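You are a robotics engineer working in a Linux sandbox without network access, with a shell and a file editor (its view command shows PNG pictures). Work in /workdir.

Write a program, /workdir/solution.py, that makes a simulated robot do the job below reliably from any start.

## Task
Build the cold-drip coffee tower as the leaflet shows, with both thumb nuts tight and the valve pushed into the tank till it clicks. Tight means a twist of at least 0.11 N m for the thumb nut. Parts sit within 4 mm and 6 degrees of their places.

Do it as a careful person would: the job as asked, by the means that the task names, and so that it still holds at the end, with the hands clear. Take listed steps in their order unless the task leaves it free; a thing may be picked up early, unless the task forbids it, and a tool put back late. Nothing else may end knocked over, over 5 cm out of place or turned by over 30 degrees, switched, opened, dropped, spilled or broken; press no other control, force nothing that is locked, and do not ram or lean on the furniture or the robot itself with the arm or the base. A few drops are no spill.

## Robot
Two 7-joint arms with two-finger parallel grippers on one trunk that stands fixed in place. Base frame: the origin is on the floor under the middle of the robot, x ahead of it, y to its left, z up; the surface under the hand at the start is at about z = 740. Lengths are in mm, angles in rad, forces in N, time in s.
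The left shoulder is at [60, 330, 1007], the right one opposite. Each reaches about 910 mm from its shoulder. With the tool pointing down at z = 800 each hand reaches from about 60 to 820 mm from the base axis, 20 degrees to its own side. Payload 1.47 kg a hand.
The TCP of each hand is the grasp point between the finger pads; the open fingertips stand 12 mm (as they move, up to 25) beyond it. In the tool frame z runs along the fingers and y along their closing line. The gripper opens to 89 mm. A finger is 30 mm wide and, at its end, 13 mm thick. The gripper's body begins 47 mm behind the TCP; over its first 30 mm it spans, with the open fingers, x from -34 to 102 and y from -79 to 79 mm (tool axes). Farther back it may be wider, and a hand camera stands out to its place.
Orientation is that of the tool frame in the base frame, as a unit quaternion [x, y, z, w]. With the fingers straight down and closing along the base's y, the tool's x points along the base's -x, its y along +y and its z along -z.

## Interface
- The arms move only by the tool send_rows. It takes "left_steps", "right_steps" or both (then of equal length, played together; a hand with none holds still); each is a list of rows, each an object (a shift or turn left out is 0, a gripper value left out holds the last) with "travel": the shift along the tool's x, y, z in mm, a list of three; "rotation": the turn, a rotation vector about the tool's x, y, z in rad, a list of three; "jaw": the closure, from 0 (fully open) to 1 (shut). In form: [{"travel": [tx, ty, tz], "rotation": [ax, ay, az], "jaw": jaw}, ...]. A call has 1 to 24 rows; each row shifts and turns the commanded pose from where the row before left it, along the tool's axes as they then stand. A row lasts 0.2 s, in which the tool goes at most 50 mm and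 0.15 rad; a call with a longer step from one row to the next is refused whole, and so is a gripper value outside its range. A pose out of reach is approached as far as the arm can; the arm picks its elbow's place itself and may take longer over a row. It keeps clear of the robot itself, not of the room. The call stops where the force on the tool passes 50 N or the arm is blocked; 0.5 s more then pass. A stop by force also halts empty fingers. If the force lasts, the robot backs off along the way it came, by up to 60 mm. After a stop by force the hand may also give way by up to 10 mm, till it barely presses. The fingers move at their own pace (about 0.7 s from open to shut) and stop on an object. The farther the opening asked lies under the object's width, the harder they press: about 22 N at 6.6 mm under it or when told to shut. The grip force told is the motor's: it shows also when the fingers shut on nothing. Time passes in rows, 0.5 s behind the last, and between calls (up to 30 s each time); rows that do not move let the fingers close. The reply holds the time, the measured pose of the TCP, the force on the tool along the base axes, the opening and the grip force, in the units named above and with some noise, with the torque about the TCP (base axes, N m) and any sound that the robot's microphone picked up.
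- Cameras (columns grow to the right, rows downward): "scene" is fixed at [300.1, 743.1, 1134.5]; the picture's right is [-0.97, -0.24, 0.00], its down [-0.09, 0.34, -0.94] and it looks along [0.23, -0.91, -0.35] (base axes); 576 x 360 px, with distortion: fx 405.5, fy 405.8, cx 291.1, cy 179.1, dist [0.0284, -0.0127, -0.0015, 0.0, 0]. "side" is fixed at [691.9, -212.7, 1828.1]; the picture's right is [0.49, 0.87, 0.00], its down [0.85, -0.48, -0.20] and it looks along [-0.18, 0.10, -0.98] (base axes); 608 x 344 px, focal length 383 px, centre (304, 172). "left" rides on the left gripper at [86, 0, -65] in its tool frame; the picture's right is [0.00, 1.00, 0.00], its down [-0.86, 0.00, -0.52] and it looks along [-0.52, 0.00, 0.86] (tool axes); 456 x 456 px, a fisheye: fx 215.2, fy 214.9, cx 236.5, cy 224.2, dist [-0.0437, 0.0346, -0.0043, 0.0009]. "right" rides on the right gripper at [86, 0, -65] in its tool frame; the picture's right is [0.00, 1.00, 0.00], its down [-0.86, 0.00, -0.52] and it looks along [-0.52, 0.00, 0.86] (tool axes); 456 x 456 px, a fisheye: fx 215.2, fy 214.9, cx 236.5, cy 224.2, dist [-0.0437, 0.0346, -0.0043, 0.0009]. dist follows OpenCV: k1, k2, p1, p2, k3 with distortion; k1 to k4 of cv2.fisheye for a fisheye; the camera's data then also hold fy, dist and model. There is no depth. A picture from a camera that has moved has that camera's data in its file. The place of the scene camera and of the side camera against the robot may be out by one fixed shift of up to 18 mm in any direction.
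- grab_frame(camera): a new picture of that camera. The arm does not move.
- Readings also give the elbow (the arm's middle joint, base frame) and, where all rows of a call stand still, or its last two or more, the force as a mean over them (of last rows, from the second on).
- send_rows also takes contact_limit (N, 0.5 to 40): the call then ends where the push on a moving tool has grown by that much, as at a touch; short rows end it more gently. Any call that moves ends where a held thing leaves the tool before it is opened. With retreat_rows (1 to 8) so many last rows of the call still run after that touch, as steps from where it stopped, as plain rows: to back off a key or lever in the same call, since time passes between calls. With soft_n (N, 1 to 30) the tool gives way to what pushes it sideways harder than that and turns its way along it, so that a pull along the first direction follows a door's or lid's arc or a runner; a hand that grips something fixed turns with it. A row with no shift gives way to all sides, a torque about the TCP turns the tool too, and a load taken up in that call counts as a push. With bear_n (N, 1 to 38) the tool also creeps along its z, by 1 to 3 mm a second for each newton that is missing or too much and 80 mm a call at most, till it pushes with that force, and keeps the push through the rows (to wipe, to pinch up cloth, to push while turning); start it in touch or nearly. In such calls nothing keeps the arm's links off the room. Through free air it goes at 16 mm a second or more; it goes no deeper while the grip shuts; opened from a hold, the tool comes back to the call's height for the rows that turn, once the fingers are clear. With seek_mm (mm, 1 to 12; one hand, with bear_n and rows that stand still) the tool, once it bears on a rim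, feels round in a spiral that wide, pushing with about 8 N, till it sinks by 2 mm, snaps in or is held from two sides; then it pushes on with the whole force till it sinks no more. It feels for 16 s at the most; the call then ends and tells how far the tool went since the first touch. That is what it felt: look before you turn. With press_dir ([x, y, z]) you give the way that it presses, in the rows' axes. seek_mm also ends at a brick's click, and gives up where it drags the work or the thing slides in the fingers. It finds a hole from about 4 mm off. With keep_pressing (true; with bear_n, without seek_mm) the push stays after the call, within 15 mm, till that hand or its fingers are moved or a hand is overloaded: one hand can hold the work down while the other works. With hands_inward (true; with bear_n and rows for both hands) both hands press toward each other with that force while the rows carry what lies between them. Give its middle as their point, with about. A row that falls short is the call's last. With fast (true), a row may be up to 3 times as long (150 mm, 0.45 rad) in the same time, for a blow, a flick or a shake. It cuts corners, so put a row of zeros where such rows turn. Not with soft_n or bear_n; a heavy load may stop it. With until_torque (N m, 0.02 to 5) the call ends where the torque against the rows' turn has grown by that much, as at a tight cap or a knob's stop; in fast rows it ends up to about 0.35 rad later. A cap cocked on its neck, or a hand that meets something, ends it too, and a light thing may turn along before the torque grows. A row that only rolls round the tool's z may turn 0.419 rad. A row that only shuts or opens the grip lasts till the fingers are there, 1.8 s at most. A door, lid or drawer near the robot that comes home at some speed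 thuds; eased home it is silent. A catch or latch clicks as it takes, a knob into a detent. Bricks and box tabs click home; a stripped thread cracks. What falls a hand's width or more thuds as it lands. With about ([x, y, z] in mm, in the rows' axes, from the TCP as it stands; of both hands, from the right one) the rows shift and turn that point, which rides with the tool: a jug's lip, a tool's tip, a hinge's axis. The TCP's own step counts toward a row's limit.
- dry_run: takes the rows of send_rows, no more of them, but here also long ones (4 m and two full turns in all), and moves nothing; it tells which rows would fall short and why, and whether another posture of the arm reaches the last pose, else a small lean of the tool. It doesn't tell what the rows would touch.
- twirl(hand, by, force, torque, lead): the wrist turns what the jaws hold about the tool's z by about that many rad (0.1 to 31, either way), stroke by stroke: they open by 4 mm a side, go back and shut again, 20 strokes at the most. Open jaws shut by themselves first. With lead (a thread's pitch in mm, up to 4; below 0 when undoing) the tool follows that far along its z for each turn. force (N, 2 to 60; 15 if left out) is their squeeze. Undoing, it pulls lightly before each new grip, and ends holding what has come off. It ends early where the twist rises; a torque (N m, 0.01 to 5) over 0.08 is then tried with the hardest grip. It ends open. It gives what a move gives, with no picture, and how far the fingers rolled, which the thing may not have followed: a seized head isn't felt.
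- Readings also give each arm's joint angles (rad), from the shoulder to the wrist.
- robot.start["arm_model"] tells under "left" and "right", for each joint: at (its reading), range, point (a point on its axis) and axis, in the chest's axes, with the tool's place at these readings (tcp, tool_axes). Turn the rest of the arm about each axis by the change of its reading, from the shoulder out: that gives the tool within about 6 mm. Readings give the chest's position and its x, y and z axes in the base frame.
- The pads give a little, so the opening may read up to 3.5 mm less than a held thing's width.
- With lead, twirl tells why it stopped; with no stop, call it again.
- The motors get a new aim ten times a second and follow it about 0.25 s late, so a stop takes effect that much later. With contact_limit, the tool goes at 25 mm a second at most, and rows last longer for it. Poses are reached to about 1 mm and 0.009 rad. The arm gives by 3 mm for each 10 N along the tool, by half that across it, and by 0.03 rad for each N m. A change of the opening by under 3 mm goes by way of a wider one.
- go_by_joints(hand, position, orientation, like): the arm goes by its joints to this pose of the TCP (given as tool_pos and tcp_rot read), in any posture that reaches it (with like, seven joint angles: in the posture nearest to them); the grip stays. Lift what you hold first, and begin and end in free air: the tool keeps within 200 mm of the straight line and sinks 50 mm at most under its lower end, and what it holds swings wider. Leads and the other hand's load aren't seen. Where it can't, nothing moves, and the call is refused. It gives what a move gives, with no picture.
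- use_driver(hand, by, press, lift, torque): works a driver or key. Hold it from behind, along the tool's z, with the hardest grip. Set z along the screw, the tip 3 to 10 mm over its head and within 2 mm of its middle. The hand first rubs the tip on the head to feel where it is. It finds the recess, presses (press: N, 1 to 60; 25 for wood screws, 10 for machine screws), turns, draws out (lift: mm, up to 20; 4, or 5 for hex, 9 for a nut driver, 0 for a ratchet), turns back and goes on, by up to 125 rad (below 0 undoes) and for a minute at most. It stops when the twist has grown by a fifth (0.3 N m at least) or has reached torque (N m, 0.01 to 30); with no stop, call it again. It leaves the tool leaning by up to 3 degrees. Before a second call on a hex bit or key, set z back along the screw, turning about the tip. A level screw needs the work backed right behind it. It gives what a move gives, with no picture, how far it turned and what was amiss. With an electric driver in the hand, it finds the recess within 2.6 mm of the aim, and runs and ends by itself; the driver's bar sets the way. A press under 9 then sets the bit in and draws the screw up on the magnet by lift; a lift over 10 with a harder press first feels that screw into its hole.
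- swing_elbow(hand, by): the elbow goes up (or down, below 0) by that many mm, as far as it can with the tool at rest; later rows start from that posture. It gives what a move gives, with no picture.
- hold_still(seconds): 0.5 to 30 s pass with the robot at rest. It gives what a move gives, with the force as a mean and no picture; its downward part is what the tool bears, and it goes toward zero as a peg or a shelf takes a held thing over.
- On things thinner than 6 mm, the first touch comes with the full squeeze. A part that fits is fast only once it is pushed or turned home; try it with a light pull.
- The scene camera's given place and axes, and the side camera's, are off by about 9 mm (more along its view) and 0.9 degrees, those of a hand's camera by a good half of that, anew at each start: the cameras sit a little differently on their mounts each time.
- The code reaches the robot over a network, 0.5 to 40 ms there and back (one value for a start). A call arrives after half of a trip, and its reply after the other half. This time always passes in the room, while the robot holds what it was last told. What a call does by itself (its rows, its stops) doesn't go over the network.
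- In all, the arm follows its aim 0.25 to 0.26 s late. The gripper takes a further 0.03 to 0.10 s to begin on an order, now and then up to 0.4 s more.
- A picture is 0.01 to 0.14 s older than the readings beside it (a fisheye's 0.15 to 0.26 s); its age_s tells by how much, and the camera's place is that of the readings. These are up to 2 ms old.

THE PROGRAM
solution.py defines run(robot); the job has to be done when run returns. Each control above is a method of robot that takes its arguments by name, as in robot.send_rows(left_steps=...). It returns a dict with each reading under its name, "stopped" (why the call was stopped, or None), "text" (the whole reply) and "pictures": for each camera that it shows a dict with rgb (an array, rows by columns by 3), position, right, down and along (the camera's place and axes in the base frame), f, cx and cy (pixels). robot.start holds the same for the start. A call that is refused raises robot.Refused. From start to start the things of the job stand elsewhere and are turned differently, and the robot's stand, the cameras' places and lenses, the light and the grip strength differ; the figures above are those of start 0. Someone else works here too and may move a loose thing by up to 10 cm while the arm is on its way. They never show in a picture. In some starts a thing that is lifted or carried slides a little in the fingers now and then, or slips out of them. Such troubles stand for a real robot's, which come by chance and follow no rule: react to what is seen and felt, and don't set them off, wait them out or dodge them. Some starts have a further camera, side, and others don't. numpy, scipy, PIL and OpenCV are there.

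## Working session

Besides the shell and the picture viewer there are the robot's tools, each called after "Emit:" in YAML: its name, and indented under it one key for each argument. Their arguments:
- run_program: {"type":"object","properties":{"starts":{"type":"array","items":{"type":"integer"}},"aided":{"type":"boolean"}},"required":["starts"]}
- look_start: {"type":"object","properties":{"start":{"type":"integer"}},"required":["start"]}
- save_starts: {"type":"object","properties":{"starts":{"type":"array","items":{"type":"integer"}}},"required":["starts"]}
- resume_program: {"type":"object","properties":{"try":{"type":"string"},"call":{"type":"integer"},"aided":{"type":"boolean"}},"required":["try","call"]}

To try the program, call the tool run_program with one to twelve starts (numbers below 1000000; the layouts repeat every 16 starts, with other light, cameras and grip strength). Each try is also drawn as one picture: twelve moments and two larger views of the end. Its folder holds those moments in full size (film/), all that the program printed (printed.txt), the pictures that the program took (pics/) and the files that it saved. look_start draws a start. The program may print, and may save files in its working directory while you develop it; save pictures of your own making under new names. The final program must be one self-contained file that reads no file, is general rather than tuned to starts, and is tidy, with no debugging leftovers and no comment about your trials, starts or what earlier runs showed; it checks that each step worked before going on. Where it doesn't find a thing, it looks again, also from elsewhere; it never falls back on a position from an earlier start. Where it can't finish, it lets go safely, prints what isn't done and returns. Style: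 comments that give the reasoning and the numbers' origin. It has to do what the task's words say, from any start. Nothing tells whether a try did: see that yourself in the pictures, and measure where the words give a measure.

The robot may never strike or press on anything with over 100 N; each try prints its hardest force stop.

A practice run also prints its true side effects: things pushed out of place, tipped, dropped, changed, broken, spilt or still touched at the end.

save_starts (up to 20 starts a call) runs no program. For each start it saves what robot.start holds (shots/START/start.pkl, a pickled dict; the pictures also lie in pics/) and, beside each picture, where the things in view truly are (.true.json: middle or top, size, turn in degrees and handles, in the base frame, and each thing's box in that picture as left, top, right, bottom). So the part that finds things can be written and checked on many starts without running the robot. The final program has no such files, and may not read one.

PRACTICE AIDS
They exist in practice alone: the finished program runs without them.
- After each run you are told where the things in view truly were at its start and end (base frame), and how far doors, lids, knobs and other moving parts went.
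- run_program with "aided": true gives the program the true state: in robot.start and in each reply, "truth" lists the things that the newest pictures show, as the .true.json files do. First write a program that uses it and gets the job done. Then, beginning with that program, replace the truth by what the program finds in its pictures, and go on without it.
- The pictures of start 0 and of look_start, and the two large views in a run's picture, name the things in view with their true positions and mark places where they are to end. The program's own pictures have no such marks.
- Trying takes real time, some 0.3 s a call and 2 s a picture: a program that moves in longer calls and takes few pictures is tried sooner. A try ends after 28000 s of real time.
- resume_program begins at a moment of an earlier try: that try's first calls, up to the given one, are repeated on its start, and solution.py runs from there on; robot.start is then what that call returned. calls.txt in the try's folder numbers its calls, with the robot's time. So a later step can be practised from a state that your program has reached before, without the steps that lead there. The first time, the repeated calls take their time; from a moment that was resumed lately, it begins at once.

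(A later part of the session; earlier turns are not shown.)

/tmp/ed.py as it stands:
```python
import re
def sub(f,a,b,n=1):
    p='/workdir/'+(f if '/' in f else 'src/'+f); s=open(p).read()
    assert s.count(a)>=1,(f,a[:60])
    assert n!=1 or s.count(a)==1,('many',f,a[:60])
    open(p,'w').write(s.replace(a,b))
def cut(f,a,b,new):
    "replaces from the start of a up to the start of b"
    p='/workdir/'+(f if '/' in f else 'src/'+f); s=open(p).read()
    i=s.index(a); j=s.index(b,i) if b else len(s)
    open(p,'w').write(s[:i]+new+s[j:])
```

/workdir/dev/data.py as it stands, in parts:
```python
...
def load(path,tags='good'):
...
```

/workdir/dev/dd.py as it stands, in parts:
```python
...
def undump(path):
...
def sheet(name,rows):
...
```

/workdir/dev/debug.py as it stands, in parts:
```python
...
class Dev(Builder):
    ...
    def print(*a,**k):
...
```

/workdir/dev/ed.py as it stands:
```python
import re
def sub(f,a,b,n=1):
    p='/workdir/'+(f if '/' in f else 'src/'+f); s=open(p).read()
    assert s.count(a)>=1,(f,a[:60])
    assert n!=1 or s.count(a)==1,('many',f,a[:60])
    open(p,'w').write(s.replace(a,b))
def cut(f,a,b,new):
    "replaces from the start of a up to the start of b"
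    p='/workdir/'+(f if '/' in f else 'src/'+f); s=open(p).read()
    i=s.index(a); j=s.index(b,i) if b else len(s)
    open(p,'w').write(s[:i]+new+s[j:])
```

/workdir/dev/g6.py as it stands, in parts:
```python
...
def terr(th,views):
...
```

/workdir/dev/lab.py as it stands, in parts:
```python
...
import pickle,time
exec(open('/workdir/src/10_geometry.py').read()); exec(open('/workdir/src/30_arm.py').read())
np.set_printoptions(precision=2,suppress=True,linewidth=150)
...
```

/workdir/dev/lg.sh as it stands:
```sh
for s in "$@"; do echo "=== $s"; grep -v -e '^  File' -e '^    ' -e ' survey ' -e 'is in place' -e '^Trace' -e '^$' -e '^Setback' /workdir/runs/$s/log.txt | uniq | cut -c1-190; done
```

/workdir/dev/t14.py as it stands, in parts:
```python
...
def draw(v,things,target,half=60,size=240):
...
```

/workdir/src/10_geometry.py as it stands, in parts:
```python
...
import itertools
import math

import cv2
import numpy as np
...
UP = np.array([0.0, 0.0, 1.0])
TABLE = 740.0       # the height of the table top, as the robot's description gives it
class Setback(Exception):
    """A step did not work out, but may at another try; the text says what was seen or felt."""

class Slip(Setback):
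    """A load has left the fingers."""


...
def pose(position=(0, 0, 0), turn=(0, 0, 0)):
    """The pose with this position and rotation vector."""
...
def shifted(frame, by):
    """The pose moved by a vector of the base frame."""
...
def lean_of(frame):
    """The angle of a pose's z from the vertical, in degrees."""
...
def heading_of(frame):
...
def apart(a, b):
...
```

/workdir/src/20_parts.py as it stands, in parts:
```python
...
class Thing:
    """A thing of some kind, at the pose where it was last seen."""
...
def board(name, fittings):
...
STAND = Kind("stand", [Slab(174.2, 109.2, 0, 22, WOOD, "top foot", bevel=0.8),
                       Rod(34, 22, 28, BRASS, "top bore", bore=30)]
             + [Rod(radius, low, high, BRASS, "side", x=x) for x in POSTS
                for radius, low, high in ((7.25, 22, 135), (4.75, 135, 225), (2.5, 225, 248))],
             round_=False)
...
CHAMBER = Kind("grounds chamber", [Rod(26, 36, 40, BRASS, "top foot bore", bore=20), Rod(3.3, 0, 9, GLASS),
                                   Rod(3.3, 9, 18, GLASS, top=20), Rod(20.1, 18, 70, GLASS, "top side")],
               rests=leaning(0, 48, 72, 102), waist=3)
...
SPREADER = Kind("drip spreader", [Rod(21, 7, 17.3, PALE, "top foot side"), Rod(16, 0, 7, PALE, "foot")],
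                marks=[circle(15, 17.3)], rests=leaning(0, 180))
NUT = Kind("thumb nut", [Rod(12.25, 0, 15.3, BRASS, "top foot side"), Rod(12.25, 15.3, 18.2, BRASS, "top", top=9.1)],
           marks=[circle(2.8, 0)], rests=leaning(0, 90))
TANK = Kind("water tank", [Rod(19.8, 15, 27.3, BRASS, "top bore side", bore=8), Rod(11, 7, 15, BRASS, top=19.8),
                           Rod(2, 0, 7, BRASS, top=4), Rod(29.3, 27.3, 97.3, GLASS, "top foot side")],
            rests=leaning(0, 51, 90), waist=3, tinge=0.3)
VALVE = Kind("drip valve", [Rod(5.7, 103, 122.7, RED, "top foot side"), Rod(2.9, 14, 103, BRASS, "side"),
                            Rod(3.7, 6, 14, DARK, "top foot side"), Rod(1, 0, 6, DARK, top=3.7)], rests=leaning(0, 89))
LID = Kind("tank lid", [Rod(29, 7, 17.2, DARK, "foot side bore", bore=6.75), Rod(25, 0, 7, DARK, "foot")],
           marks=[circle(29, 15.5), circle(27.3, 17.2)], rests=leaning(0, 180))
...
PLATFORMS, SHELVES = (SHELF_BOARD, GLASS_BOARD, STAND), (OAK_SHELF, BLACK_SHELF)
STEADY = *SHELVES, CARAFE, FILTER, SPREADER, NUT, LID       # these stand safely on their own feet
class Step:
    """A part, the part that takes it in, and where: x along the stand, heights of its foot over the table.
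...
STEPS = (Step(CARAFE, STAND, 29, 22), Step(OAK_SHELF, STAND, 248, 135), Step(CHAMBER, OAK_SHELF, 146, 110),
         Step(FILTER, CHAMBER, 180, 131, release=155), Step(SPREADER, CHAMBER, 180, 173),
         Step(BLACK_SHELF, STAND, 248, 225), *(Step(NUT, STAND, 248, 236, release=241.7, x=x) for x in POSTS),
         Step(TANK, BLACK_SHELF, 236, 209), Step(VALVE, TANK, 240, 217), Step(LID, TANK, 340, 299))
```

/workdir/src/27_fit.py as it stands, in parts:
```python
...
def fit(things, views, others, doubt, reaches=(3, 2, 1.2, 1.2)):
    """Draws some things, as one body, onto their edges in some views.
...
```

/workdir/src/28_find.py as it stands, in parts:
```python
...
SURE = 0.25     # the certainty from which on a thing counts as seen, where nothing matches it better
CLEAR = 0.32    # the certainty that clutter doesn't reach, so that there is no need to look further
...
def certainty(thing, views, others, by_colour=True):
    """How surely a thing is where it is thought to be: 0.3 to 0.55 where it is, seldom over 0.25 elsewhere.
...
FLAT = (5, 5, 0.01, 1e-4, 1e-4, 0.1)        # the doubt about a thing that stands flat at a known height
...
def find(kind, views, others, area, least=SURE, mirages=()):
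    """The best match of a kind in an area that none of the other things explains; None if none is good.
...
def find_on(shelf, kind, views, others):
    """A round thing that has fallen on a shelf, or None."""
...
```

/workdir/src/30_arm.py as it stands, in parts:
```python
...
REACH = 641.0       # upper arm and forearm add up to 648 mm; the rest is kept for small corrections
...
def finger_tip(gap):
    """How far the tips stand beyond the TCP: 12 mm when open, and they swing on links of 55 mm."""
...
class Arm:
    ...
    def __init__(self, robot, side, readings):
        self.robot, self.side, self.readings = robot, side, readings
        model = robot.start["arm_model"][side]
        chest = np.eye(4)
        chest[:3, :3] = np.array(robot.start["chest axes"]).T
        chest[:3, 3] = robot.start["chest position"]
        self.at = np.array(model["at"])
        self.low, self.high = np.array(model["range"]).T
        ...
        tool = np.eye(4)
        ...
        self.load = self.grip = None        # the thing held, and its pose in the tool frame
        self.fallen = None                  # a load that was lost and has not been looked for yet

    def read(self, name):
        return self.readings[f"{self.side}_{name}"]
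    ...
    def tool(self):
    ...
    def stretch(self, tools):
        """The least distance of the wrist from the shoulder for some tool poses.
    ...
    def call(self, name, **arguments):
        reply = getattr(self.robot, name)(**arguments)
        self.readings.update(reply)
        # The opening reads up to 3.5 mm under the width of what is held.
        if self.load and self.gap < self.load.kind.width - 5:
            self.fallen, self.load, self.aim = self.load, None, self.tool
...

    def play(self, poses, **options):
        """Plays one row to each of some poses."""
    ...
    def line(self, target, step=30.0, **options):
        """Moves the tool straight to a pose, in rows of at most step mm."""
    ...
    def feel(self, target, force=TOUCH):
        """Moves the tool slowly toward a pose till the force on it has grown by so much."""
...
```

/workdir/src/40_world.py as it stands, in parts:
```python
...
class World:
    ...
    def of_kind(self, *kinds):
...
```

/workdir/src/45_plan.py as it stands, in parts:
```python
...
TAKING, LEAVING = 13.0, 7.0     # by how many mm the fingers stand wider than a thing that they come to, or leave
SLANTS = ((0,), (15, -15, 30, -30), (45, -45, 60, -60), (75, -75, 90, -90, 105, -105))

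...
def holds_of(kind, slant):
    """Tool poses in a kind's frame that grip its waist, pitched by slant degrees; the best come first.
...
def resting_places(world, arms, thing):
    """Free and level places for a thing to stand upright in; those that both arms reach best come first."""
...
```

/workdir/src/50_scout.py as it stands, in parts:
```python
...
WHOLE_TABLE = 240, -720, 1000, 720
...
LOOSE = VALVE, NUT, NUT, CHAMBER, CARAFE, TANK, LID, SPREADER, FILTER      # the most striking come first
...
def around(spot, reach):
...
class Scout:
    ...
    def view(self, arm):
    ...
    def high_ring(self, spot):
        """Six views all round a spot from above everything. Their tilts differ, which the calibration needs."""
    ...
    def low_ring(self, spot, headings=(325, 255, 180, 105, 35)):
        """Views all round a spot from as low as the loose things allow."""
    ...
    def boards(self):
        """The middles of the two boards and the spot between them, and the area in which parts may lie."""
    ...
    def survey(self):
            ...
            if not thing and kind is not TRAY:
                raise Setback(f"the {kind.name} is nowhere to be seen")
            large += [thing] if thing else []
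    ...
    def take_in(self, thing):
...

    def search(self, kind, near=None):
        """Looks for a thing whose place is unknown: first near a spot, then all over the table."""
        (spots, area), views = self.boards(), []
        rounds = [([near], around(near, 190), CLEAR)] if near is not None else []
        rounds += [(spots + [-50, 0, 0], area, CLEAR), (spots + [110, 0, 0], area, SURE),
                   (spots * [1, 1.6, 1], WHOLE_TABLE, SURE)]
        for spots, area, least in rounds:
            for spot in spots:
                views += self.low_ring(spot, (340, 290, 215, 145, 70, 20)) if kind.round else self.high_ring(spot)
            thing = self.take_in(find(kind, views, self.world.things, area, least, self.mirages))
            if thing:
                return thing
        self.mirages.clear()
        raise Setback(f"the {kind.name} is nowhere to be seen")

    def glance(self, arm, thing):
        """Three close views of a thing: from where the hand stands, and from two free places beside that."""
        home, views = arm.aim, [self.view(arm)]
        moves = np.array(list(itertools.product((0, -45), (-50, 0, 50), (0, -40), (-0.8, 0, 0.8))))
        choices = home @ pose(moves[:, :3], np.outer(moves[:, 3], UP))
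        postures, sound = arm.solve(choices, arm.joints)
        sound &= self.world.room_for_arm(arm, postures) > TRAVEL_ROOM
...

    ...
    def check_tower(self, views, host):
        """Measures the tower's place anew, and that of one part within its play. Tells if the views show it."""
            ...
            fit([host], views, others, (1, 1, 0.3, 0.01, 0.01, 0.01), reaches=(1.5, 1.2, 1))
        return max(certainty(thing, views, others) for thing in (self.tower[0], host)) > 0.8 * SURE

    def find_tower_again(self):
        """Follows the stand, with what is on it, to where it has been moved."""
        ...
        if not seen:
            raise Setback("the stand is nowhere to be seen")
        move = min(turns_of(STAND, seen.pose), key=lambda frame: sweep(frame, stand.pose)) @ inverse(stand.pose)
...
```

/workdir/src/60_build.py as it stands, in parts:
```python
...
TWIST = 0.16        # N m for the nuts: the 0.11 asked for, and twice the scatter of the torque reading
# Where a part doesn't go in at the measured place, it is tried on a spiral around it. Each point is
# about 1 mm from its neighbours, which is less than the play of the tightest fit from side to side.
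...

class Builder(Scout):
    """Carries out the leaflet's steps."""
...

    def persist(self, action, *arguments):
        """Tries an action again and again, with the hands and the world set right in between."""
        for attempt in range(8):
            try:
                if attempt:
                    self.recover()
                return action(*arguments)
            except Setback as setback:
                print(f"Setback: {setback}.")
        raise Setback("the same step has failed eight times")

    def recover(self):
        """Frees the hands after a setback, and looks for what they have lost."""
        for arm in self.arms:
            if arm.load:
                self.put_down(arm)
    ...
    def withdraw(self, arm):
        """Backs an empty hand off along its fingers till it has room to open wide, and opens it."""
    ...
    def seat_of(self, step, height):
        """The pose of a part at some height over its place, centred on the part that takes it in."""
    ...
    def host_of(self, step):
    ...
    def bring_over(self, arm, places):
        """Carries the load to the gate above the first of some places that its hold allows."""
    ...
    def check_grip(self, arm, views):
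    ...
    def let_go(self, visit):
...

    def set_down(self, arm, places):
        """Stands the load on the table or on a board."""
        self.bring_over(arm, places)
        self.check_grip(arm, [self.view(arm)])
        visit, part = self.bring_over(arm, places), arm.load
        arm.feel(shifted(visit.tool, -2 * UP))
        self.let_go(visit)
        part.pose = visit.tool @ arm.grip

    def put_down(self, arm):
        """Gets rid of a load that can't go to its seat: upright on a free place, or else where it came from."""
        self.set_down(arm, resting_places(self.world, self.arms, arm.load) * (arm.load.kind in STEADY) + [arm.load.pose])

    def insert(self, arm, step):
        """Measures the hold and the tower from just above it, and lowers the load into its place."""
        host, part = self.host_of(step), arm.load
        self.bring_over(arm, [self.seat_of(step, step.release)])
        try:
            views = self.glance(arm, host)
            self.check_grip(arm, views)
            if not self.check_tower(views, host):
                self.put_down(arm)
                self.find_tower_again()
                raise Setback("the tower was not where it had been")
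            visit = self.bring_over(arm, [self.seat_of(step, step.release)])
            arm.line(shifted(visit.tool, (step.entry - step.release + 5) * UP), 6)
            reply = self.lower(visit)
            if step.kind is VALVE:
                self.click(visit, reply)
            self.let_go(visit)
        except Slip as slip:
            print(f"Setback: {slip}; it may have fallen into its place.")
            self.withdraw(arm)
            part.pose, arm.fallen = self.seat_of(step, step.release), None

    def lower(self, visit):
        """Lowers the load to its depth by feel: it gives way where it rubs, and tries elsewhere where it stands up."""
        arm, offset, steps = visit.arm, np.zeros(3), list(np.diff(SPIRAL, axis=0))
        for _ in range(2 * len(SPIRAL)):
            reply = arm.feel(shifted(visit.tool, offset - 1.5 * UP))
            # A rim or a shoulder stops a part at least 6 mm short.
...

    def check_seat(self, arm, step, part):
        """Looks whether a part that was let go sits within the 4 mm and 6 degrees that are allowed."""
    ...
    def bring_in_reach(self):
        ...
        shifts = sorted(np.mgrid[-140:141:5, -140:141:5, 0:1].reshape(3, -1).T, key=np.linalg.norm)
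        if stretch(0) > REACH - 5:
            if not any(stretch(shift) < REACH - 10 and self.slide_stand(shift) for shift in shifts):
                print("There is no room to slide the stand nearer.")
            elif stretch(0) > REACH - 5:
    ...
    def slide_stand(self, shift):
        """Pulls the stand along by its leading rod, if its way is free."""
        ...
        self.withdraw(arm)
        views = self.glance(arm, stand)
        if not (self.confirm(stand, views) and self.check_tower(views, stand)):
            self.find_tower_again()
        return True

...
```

View /workdir/view/a.png

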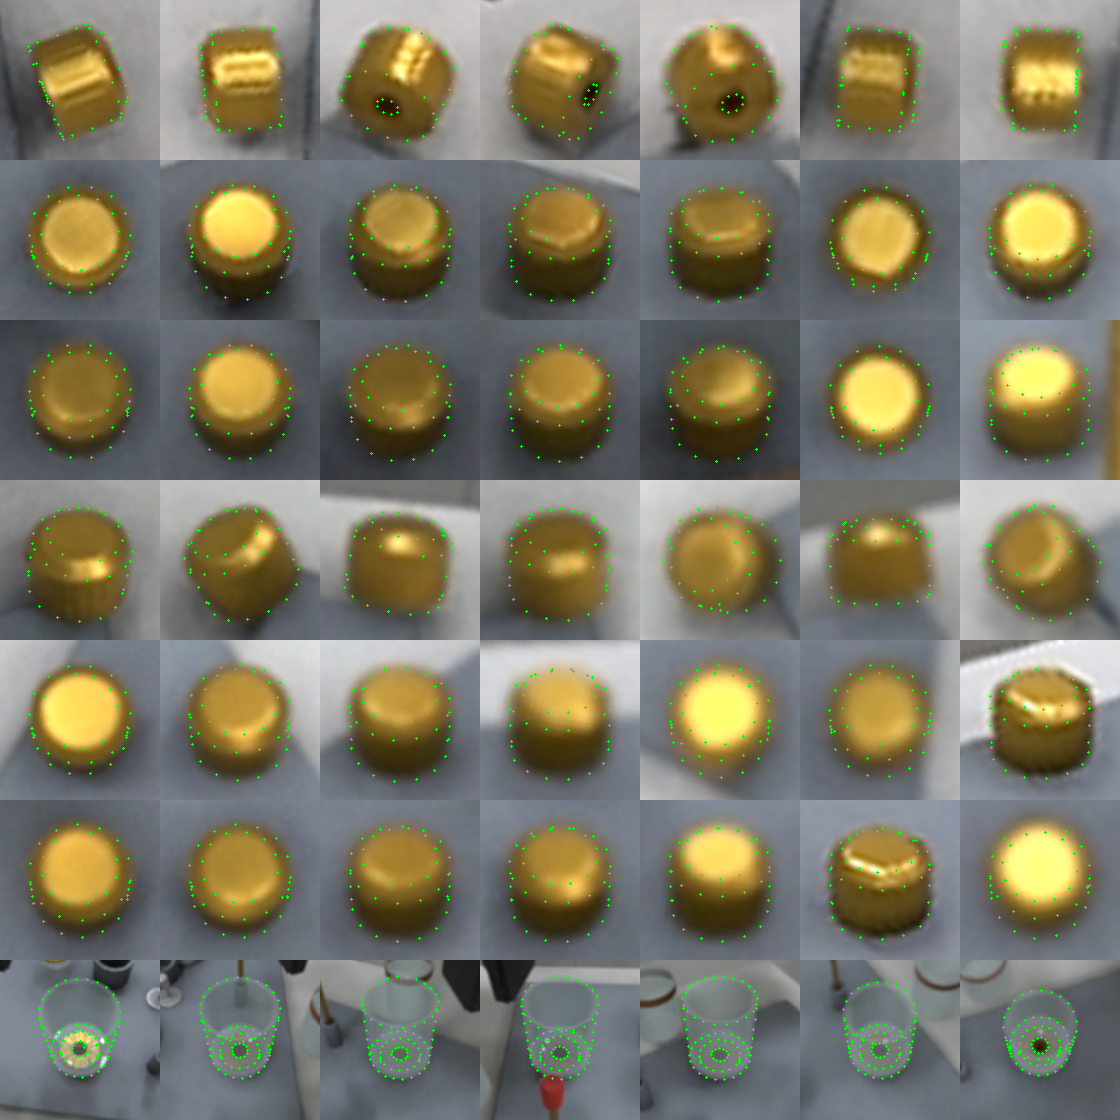

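```bash
cd /workdir; export OMP_NUM_THREADS=1 OPENBLAS_NUM_THREADS=1; python - <<'E'
exec(open('/workdir/dev/ed.py').read())
sub('20_parts.py','waist=3, tinge=0.3)','waist=3, tinge=0.12)')
sub('20_parts.py','Step(VALVE, TANK, 240, 217)','Step(VALVE, TANK, 236, 217)')
sub('45_plan.py','(75, -75, 90, -90, 105, -105))','(75, -75, 90, -90, 105, -105, 120, -120))')
# sounds
sub('30_arm.py','''        self.fallen = None                  # a load that was lost and has not been looked for yet
''','''        self.fallen = None                  # a load that was lost and has not been looked for yet
        self.clicked = False                # whether a catch was heard since this was last reset
''')
sub('30_arm.py','''        self.readings.update(reply)
''','''        self.readings.update(reply)
        self.clicked |= bool(re.search("heard:.*(click|snap)", reply["text"]))
''')
sub('10_geometry.py','import math\n','import math\nimport re\n')
sub('10_geometry.py','''class Slip(Setback):''','''class Missing(Setback):
    """A thing is not to be seen anywhere on the table."""

    def __init__(self, kind):
        super().__init__(f"the {kind.name} is nowhere to be seen")


class Slip(Setback):''')
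sub('50_scout.py','''raise Setback(f"the {kind.name} is nowhere to be seen")''','raise Missing(kind)',2)
sub('50_scout.py','''raise Setback("the stand is nowhere to be seen")''','raise Missing(STAND)')
cut('50_scout.py','    def search(self','    def glance(','''    def search(self, kind, near=None):
        """Looks for a thing whose place is unknown: first near a spot, then all over the table and on the shelves."""
        (spots, area), views = self.boards(), []
        rounds = [([near], around(near, 190), CLEAR)] if near is not None else []
        rounds += [(spots + [-50, 0, 0], area, CLEAR), (spots + [110, 0, 0], area, SURE),
                   (spots * [1, 1.6, 1], WHOLE_TABLE, SURE)]
        for spots, area, least in rounds:
            for spot in spots:
                views += self.low_ring(spot, (340, 290, 215, 145, 70, 20)) if kind.round else self.high_ring(spot)
            thing = find(kind, views, self.world.things, area, least, self.mirages)
            if not thing and kind.round:
                if area is rounds[0][1] and any(part.kind in SHELVES for part in self.tower):
                    views += self.high_ring(self.tower[0].middle)
                finds = (find_on(shelf, kind, views, self.world.things) for shelf in self.world.of_kind(*SHELVES))
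                thing = next(filter(None, finds), None)
            if self.take_in(thing):
                return thing
        self.mirages.clear()
        raise Missing(kind)

''')
sub('50_scout.py','''        return max(certainty(thing, views, others) for thing in (self.tower[0], host)) > 0.8 * SURE''',
'''        # The lower parts may be hidden, so it is enough that one of the large ones shows.
        return any(certainty(thing, views, others) > SURE for thing in self.tower if thing.kind in (STAND, *SHELVES))''')

cut('60_build.py','# Where a part doesn','class Builder','''# Where a part doesn't go in at the measured place, it is tried on a spiral around it, with points about 1 mm
# apart. The spiral reaches 7 mm along the pads, where a load may have slid unseen, and 2 mm across them.
SPIRAL = sorted(((x + 0.6 * (y % 2), y, 0) for x in np.arange(-6, 7) * 1.2 for y in range(-2, 3)),
                key=lambda point: math.hypot(point[0] / 2.5, point[1]))[:41]


''')
cut('60_build.py','    def persist(','    def recover(','''    def persist(self, action, *arguments):
        """Tries an action again and again, with the hands and the world set right in between."""
        patience, upset = 9, False
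        while patience > 0:
            try:
                if upset:
                    self.recover()
                return action(*arguments)
            except Setback as setback:
                print(f"Setback: {setback}.")
                # A search of the whole table is long, and worth only one repeat.
                patience, upset = patience - (5 if isinstance(setback, Missing) else 1), True
        raise Setback("the same step has failed again and again")

''')
cut('60_build.py','    def set_down(','    def check_seat(','''    def set_down(self, arm, places):
        """Stands the load on the table or on a board."""
        # Where the fingertips stand out below a load that has slid, it has to drop the last few millimetres.
        places = [shifted(place, height * UP) for height in (0, 4, 9) for place in places]
        self.bring_over(arm, places)
        self.check_grip(arm, [self.view(arm)])
        visit, part = self.bring_over(arm, places), arm.load
        arm.feel(shifted(visit.tool, -2 * UP))
        self.let_go(visit)
        part.pose = visit.tool @ arm.grip

    def put_down(self, arm):
        """Gets rid of a load that can't go to its seat: upright on a free place, or else where it came from."""
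        self.set_down(arm, resting_places(self.world, self.arms, arm.load) * (arm.load.kind in STEADY) + [arm.load.pose])

    def insert(self, arm, step):
        """Measures the hold and the tower from just above it, and lowers the load into its place."""
        host, part = self.host_of(step), arm.load
        self.bring_over(arm, [self.seat_of(step, step.release)])
        try:
            views = self.glance(arm, host)
            self.check_grip(arm, views)
            if not self.check_tower(views, host):
                self.put_down(arm)
                self.find_tower_again()
                raise Setback("the tower was not where it had been")
            # Fingertips that stand out below a load that has slid may keep it from the last of its way.
            visit = self.bring_over(arm, [self.seat_of(step, step.release + height) for height in (0, 2.5, 5)])
            arm.clicked = False
            self.lower(visit, step)
            # The pads begin to slip on the valve's knob at about 15 N.
            for force in (8, 13):
                if step.kind is VALVE and not arm.clicked:
                    arm.feel(shifted(arm.aim, -8 * UP), force)
            self.let_go(visit)
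        except Slip as slip:
            print(f"Setback: {slip}; it may have fallen into its place.")
            self.withdraw(arm)
            part.pose, arm.fallen = self.seat_of(step, step.release), None
        if step.kind is VALVE and not arm.clicked:
            raise Setback("the valve gave no click")

    def lower(self, visit, step):
        """Lowers the load to its depth by feel: it gives way where it rubs, and tries elsewhere where it stands up."""
        arm, offset = visit.arm, np.zeros(3)
        depth = TABLE + step.entry - (visit.tool @ arm.grip)[2, 3]
        across = np.cross(visit.tool[:3, 1], UP)
        moves = list(np.diff(SPIRAL, axis=0) @ [across, np.cross(UP, across), UP])
        arm.line(shifted(visit.tool, (depth + 6) * UP), 6)
        for _ in range(2 * len(SPIRAL)):
            arm.feel(shifted(visit.tool, offset - 2 * UP))
            # A rim stops a part at its entry, and a shoulder at least 10 mm short.
            short = arm.tool[2, 3] - visit.tool[2, 3]
            if short < np.clip(depth / 2, 1.5, 5) or arm.clicked and step.kind is VALVE:
                return
            arm.call("hold_still", seconds=0.5)
            rub = np.array(arm.read("force")) * [1, 1, 0]
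            if np.linalg.norm(rub) > 1.5:
                offset += 0.3 * rub     # the arm's give of 0.15 mm a newton, and as much again for some play
            elif moves:
                offset += moves.pop(0)
            else:
                break
            arm.line(shifted(arm.aim, 3 * UP))
            arm.line(shifted(visit.tool, offset + (short + 3) * UP))
        arm.line(shifted(arm.aim, (visit.loaded - arm.aim)[2, 3] * UP), 6)
        raise Setback(f"the {arm.load.kind.name} stops {short:.0f} mm above its place")

''')
cut('60_build.py','        views = self.glance(arm, stand)\n        if not (self.confirm','        return True','''        self.find_tower_again()
''')
sub('60_build.py','stretch(shift) < REACH - 10 and self.slide_stand(shift) for shift in shifts):','''stretch(shift) < REACH - spare and self.slide_stand(shift)
                       for spare in (18, 8) for shift in shifts):''')
sub('60_build.py','''        if stretch(0) > REACH - 5:
            if not any''','''        if stretch(0) > REACH - 5:
            # The stand turns a little as it is pulled, so it is brought farther where there is room.
            if not any''')
E
cat > dev/g8.py <<'E'
exec(open("/workdir/dev/g6.py").read().rsplit("if __name__",1)[0])
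print(np.array(SPIRAL)[:,:2].T)
for k in (SPREADER,LID,VALVE,NUT,CHAMBER): print(k.name,[h[2,3].round(1)-round(finger_tip(k.width),1) for h in holds_of(k,0)[0][:6]])
E
python dev/g8.py
```

```text
[[ 0.  -1.2  1.2 -2.4  2.4 -0.6 -0.6  0.6  0.6 -1.8 -1.8  1.8  1.8 -3.6  3.6 -3.  -3.   3.   3.  -4.8  4.8  4.2  4.2 -4.2 -4.2  0.   0.  -1.2 -1.2  1.2  1.2 -2.4 -2.4  2.4  2.4  5.4  5.4 -5.4 -5.4
  -6.   6. ]
 [ 0.   0.   0.   0.   0.  -1.   1.  -1.   1.  -1.   1.  -1.   1.   0.   0.  -1.   1.  -1.   1.   0.   0.  -1.   1.  -1.   1.  -2.   2.  -2.   2.  -2.   2.  -2.   2.  -2.   2.  -1.   1.  -1.   1.
   0.   0. ]]
drip spreader [np.float64(1.5), np.float64(2.5), np.float64(3.5), np.float64(4.5), np.float64(5.5), np.float64(6.5)]
tank lid [np.float64(1.5), np.float64(2.5), np.float64(3.5), np.float64(4.5), np.float64(5.5), np.float64(6.5)]
drip valve [np.float64(97.5), np.float64(98.5), np.float64(99.5), np.float64(100.5), np.float64(101.5), np.float64(102.5)]
thumb nut [np.float64(-5.5), np.float64(-4.5), np.float64(-3.5), np.float64(-2.5), np.float64(-1.5), np.float64(-0.5)]
grounds chamber [np.float64(42.00000000000001), np.float64(44.00000000000001), np.float64(46.00000000000001), np.float64(48.00000000000001), np.float64(50.00000000000001), np.float64(42.00000000000001)]
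```

```bash
cd /workdir; export OMP_NUM_THREADS=1 OPENBLAS_NUM_THREADS=1; python - <<'E'
exec(open('/workdir/dev/ed.py').read())
cut('60_build.py','    def lower(','    def check_seat(','''    def lower(self, visit, step):
        """Lowers the load to its depth by feel: it gives way where it rubs, and tries elsewhere where it stands up."""
        arm, along = visit.arm, np.cross(visit.tool[:3, 1], UP)
        spiral = np.array(SPIRAL) @ [along, np.cross(UP, along), UP]
        depth = TABLE + step.entry - (visit.tool @ arm.grip)[2, 3]
        centre, point, least = np.zeros(3), 0, math.inf
        arm.line(shifted(visit.tool, (depth + 6) * UP), 6)
        for _ in range(2 * len(spiral)):
            offset = (arm.aim - visit.tool)[:3, 3] * [1, 1, 0] * math.isfinite(least)
            arm.feel(shifted(visit.tool, offset - 2 * UP))
            # A rim stops a part at its entry, and a shoulder at least 10 mm short.
            short = arm.tool[2, 3] - visit.tool[2, 3]
            if short < np.clip(depth / 2, 1.5, 5) or arm.clicked and step.kind is VALVE:
                return
            if short < least - 4:       # it is a stage deeper in than before
                centre, point, least = offset, 0, short
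            arm.call("hold_still", seconds=0.5)
            rub = np.array(arm.read("force")) * [1, 1, 0]
            if np.linalg.norm(rub) > 1.5:
                # The arm gives by 0.15 mm a newton; as much again makes some play.
                centre = offset + 0.3 * rub - spiral[point]
            elif point + 1 < len(spiral):
                point += 1
            else:
                break
            arm.line(shifted(arm.aim, 3 * UP))
            arm.feel(shifted(visit.tool, centre + spiral[point] + (short + 3) * UP))
        arm.line(shifted(arm.aim, (visit.loaded - arm.aim)[2, 3] * UP), 6)
        raise Setback(f"the {arm.load.kind.name} stops {short:.0f} mm above its place")

''')
E
cat > dev/g8.py <<'E'
exec(open("/workdir/dev/g6.py").read().rsplit("if __name__",1)[0])
for f in sorted(glob.glob('/workdir/runs/021*/d*_tower.pkl')):
    d=pickle.load(open(f,'rb'))
    if d['views'][0]['load']: continue
    d,views,things=undump(f); st=things[d['tower'][0]]
    c=[t for i,t in enumerate(things) if i not in d['tower'] and t.kind in LOOSE+STEADY and np.linalg.norm((t.pose-st.pose)[:2,3])<68 and t.pose[2,3]>760]
    if not c: continue
    part=c[0]; tower=[things[i] for i in d['tower']]; fit(tower,views,things,FLAT,reaches=(5,3,2,1.2,1.2)); out=[]
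    step=[s for s in STEPS if s.kind is part.kind][0]; others=[t for t in things if t is not part]
    cs=[round(certainty(t,views,things),2) for t in tower if t.kind in (STAND,*SHELVES)]
    for dz,doubt,reaches in ((0,(.7,.7,1,.01,.01,.01),(1.5,1.2,1)),(0,(3,3,3,.05,.05,.05),(3,2,1.2,1.2)),(7,(.7,.7,1,.01,.01,.01),(1.5,1.2,1)),(7,(3,3,3,.05,.05,.05),(3,2,1.2,1.2))):
        t=Thing(part.kind,shifted(part.pose,dz*UP)); fit([t],views,others,doubt,reaches); out.append('%.2f %s %.0f'%(certainty(t,views,others,False),terr(t,views)[0].round(0) if terr(t,views)[0] is not None else '?',lean_of(t.pose)))
    print(f[23:30],part.kind.name[-7:],cs,' | '.join(out))
E
python dev/g8.py
```

```text
16/d005 carafe [0.45] 0.42 [-0. -0.  0.] 0 | 0.42 [-0. -0.  0.] 0 | 0.37 [-0. -0.  7.] 0 | 0.38 [-0. -0.  7.] 1
16/d009 k shelf [0.4] 0.37 [-1. -0. -0.] 0 | 0.37 [-1. -0. -0.] 0 | 0.21 [-1. -0.  7.] 0 | 0.32 [-1. -0.  2.] 2
16/d013 chamber [0.44, 0.38] 0.50 [ 0. -0. -0.] 0 | 0.50 [ 0. -0. -0.] 0 | 0.33 [ 0. -0.  6.] 0 | 0.38 [-0. -0.  3.] 0
16/d017 er disc [0.48, 0.33] 0.31 [-0.  1.  0.] 0 | 0.33 [-0.  1. -0.] 1 | 0.12 [-0.  1.  7.] 0 | 0.23 [-0.  1.  4.] 1
16/d021 preader [0.47, 0.37] 0.48 [-0. -0.  1.] 0 | 0.48 [-0. -0.  1.] 0 | 0.29 [-0. -0.  8.] 0 | 0.33 [-0. -0.  9.] 3
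16/d025 k shelf [0.23, 0.13] 0.40 [1. 0. 1.] 0 | 0.40 [ 1. -0.  1.] 0 | 0.20 [2. 0. 7.] 0 | 0.31 [1. 0. 3.] 1
16/d033 umb nut [0.44, 0.36, 0.39] 0.39 [ 0. -1.  0.] 0 | 0.39 [-0. -1.  0.] 1 | 0.19 [-0. -1.  7.] 0 | 0.22 [-1. -1.  7.] 1
16/d046 umb nut [0.31, 0.18, 0.38] 0.00 [ -5. -20.   2.] 0 | 0.00 [ -6. -20.   2.] 1 | 0.00 [ -5. -19.   9.] 0 | 0.00 [ -5. -19.   9.] 3
18/d005 carafe [0.46] 0.40 [-0. -1.  1.] 0 | 0.40 [-1. -1.  1.] 0 | 0.39 [-0. -1.  7.] 0 | 0.37 [-0. -1.  7.] 0
19/d005 carafe [0.43] 0.41 [ 0. -1.  0.] 0 | 0.41 [-0. -1.  0.] 0 | 0.35 [ 0. -1.  8.] 0 | 0.36 [-0. -1.  8.] 0
19/d009 k shelf [0.4] 0.37 [-0. -1.  1.] 0 | 0.37 [-0. -1.  1.] 0 | 0.20 [-1. -1.  7.] 0 | 0.28 [-1. -0.  5.] 2
19/d015 chamber [0.42, 0.34] 0.41 [-0.  0.  1.] 0 | 0.41 [-0.  0.  1.] 0 | 0.23 [-0.  0.  7.] 0 | 0.26 [-0.  0.  7.] 2
19/d019 er disc [0.25, 0.36] 0.38 [-0. -1.  0.] 0 | 0.43 [-0. -1.  0.] 1 | 0.31 [-0. -1.  7.] 0 | 0.35 [-1. -1.  4.] 0
19/d024 preader [0.47, 0.39] 0.48 [-1.  0.  1.] 0 | 0.48 [-1.  0.  1.] 0 | 0.27 [-1.  0.  7.] 0 | 0.26 [-1.  0.  7.] 2
19/d028 k shelf [0.33, 0.14] 0.36 [-0. -1.  1.] 0 | 0.37 [-0. -1.  1.] 1 | 0.20 [-2. -1.  7.] 0 | 0.26 [-1. -1.  5.] 6
19/d032 umb nut [0.33, 0.19, 0.41] 0.41 [-0. -1. -0.] 0 | 0.40 [-0. -2.  0.] 1 | 0.26 [ 0. -1.  7.] 0 | 0.39 [-0. -2.  0.] 1
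19/d038 umb nut [0.43, 0.41, 0.41] 0.27 [ 5. -2. -1.] 0 | 0.29 [ 5. -2. -1.] 1 | 0.00 [ 6. -2.  7.] 0 | 0.00 [ 6. -2.  6.] 1
23/d018 carafe [0.47] 0.41 [-1. -1.  1.] 0 | 0.41 [-1. -1.  1.] 0 | 0.35 [-1. -1.  7.] 0 | 0.37 [-1. -1.  5.] 1
23/d024 k shelf [0.41] 0.35 [ 0. -1.  1.] 0 | 0.37 [ 0. -1.  1.] 0 | 0.26 [ 0. -1.  6.] 0 | 0.36 [ 0. -1.  2.] 1
23/d028 chamber [0.4, 0.46] 0.42 [-0. -1.  0.] 0 | 0.43 [-0. -1.  0.] 0 | 0.30 [ 0. -1.  7.] 0 | 0.34 [-0. -1.  3.] 1
23/d038 er disc [0.47, 0.37] 0.32 [-0. -1. -0.] 0 | 0.36 [-1. -1. -0.] 1 | 0.18 [-0. -0.  7.] 0 | 0.38 [-0. -1.  3.] 2
23/d042 preader [0.43, 0.4] 0.45 [ 0. -1.  1.] 0 | 0.43 [-0. -1.  1.] 1 | 0.25 [ 1. -1.  8.] 0 | 0.42 [ 0. -1.  1.] 0
23/d046 k shelf [0.49, 0.46] 0.49 [1. 1. 1.] 0 | 0.50 [1. 1. 1.] 1 | 0.19 [0. 1. 7.] 0 | 0.20 [1. 0. 7.] 3
23/d050 umb nut [0.31, 0.24, 0.44] 0.44 [ 0. -0.  0.] 0 | 0.43 [ 0. -0.  0.] 0 | 0.31 [ 0. -1.  7.] 0 | 0.45 [ 0. -0.  1.] 1
23/d057 umb nut [0.4, 0.38, 0.41] 0.43 [-0. -0.  0.] 0 | 0.43 [-0. -1. -0.] 1 | 0.29 [-1. -1.  6.] 0 | 0.42 [-1. -1.  1.] 2
23/d062 er tank [0.4, 0.32, 0.43] 0.41 [ 0. -0.  1.] 0 | 0.45 [-0. -0.  0.] 0 | 0.34 [ 0. -0.  7.] 0 | 0.34 [ 0. -0.  6.] 0
25/d005 carafe [0.46] 0.43 [-0. -0.  0.] 0 | 0.44 [-0. -0.  0.] 0 | 0.39 [-0. -0.  8.] 0 | 0.39 [-0.  0.  8.] 0
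25/d009 k shelf [0.34] 0.38 [-0.  0.  1.] 0 | 0.39 [-0.  0.  1.] 0 | 0.20 [-1.  0.  8.] 0 | 0.20 [-1.  1.  9.] 1
25/d013 chamber [0.43, 0.35] 0.44 [-0.  0.  0.] 0 | 0.45 [-0.  0.  1.] 0 | 0.31 [-0.  1.  7.] 0 | 0.35 [-0.  1.  4.] 1
25/d017 er disc [0.39, 0.36] 0.22 [ 0. -0.  0.] 0 | 0.36 [-0.  1. -1.] 0 | 0.19 [ 1. -1.  7.] 0 | 0.16 [-0.  1.  7.] 1
26/d005 carafe [0.38] 0.39 [-0. -1.  1.] 0 | 0.38 [ 0. -1.  1.] 0 | 0.35 [ 0. -1.  7.] 0 | 0.36 [ 0. -1.  8.] 1
26/d009 k shelf [0.37] 0.40 [0. 1. 1.] 0 | 0.40 [0. 1. 1.] 0 | 0.16 [0. 2. 7.] 0 | 0.19 [0. 1. 8.] 0
26/d013 chamber [0.47, 0.36] 0.41 [-1.  1.  1.] 0 | 0.42 [-1.  0.  1.] 1 | 0.23 [-1.  1.  7.] 0 | 0.25 [-1.  1.  6.] 1
26/d017 er disc [0.42, 0.35] 0.16 [-0. -1. -1.] 0 | 0.27 [0. 0. 0.] 0 | 0.00 [-0. -1.  7.] 0 | 0.00 [ 0. -1.  7.] 1
26/d025 preader [0.41, 0.35] 0.37 [-1. -1.  1.] 0 | 0.36 [-0. -1.  1.] 1 | 0.22 [-0. -1.  8.] 0 | 0.25 [-0. -1. 10.] 1
26/d029 k shelf [0.27, 0.19] 0.38 [0. 0. 1.] 0 | 0.38 [0. 0. 1.] 0 | 0.17 [-0.  0.  7.] 0 | 0.23 [-1.  1.  5.] 1
26/d033 umb nut [0.47, 0.44, 0.46] 0.44 [0. 1. 1.] 0 | 0.42 [0. 1. 1.] 1 | 0.30 [0. 1. 7.] 0 | 0.33 [0. 2. 4.] 1
26/d038 umb nut [0.39, 0.37, 0.43] 0.43 [ 0.  1. -0.] 0 | 0.43 [0. 1. 0.] 1 | 0.28 [0. 1. 6.] 0 | 0.28 [0. 1. 6.] 1
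26/d047 er tank [0.28, 0.26, np.float64(0.29)] 0.38 [-0.  0.  1.] 0 | 0.41 [ 0. -0.  1.] 0 | 0.34 [-0.  0.  7.] 0 | 0.38 [-0.  0.  5.] 1
```

```bash
cd /workdir; export OMP_NUM_THREADS=1 OPENBLAS_NUM_THREADS=1; bash dev/lg.sh 021_start16 | grep -A8 "^559.*grasp" | cut -c1-260; cat > dev/g3.py <<'E'
exec(open("/workdir/dev/g6.py").read().rsplit("if __name__",1)[0])
rows=[]
for f in ('021_start19/d038_tower.pkl','021_start16/d046_tower.pkl'):
    d,views,things=undump(f); st=things[d['tower'][0]]
    part=[t for i,t in enumerate(things) if i not in d['tower'] and t.kind is NUT][0]
    print(part.middle,st.pose[:3,3],np.degrees(heading_of(st.pose)),[(t['centre'],t['tilt'],t['yaw']) for t in views[0].truth if t['name'] in('thumb nut','drip stand','black shelf')])
    rows.append([draw(v,[part,things[d['tower'][6]],st],part.middle,45,400) for v in views])
sheet('a',rows)
E
python dev/g3.py
```

```text
559 1335   grasp right slant -0 roll 0 hold [10.   0.  26.4] cost -7.1 [ 1.   0.9 -0.2  1.2  0.1  1.1 -1. ]
564 1342   held gap 24.0
574 1359   grip change [-4.7 -0.   4.3] [ 0.  -1.4  0. ] c 0.37 err [-2.5 -4.  -4. ] tilt 1/0 | prior err [-0.1  0.   0.3] tilt 0/0
574 1359   tower True 3 c 0.33 0.33 err [-0.3 -0.3  0. ] tilt 0/0 yaw -0.1 | host err [-0.3 -0.3  0. ] tilt 0/0 yaw -0.1
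577 1365   let go: off plan [ 0.4 -0.1  2.2] pokes [243.9]
588 1377   tower True 3 c 0.30 0.30 err [-0.2 -0.4 -0. ] tilt 0/0 yaw 0.1 | host err [-0.2 -0.4 -0. ] tilt 0/0 yaw 0.1
588 1377 ## Looking for the thumb nut again.
609 1424     adopt
649 1492     adopt
[ 404.35 -160.63  990.8 ] [ 438.47 -104.14  740.  ] -121.12690359206475 [([435.0, -104.0, 864.0], 0, 57.0), ([436.0, -104.0, 970.0], 0, -123.0), ([399.0, -159.0, 991.0], 0, 131.0), ([471.0, -49.0, 985.0], 0, -87.0)]
[ 526.67 -195.27  990.8 ] [ 526.74 -129.27  740.  ] -90.07648235003956 [([527.0, -129.0, 864.0], 0, -90.0), ([527.0, -130.0, 970.0], 0, -90.0), ([527.0, -63.0, 985.0], 0, 107.0), ([532.0, -176.0, 989.0], 90, 164.0)]
```

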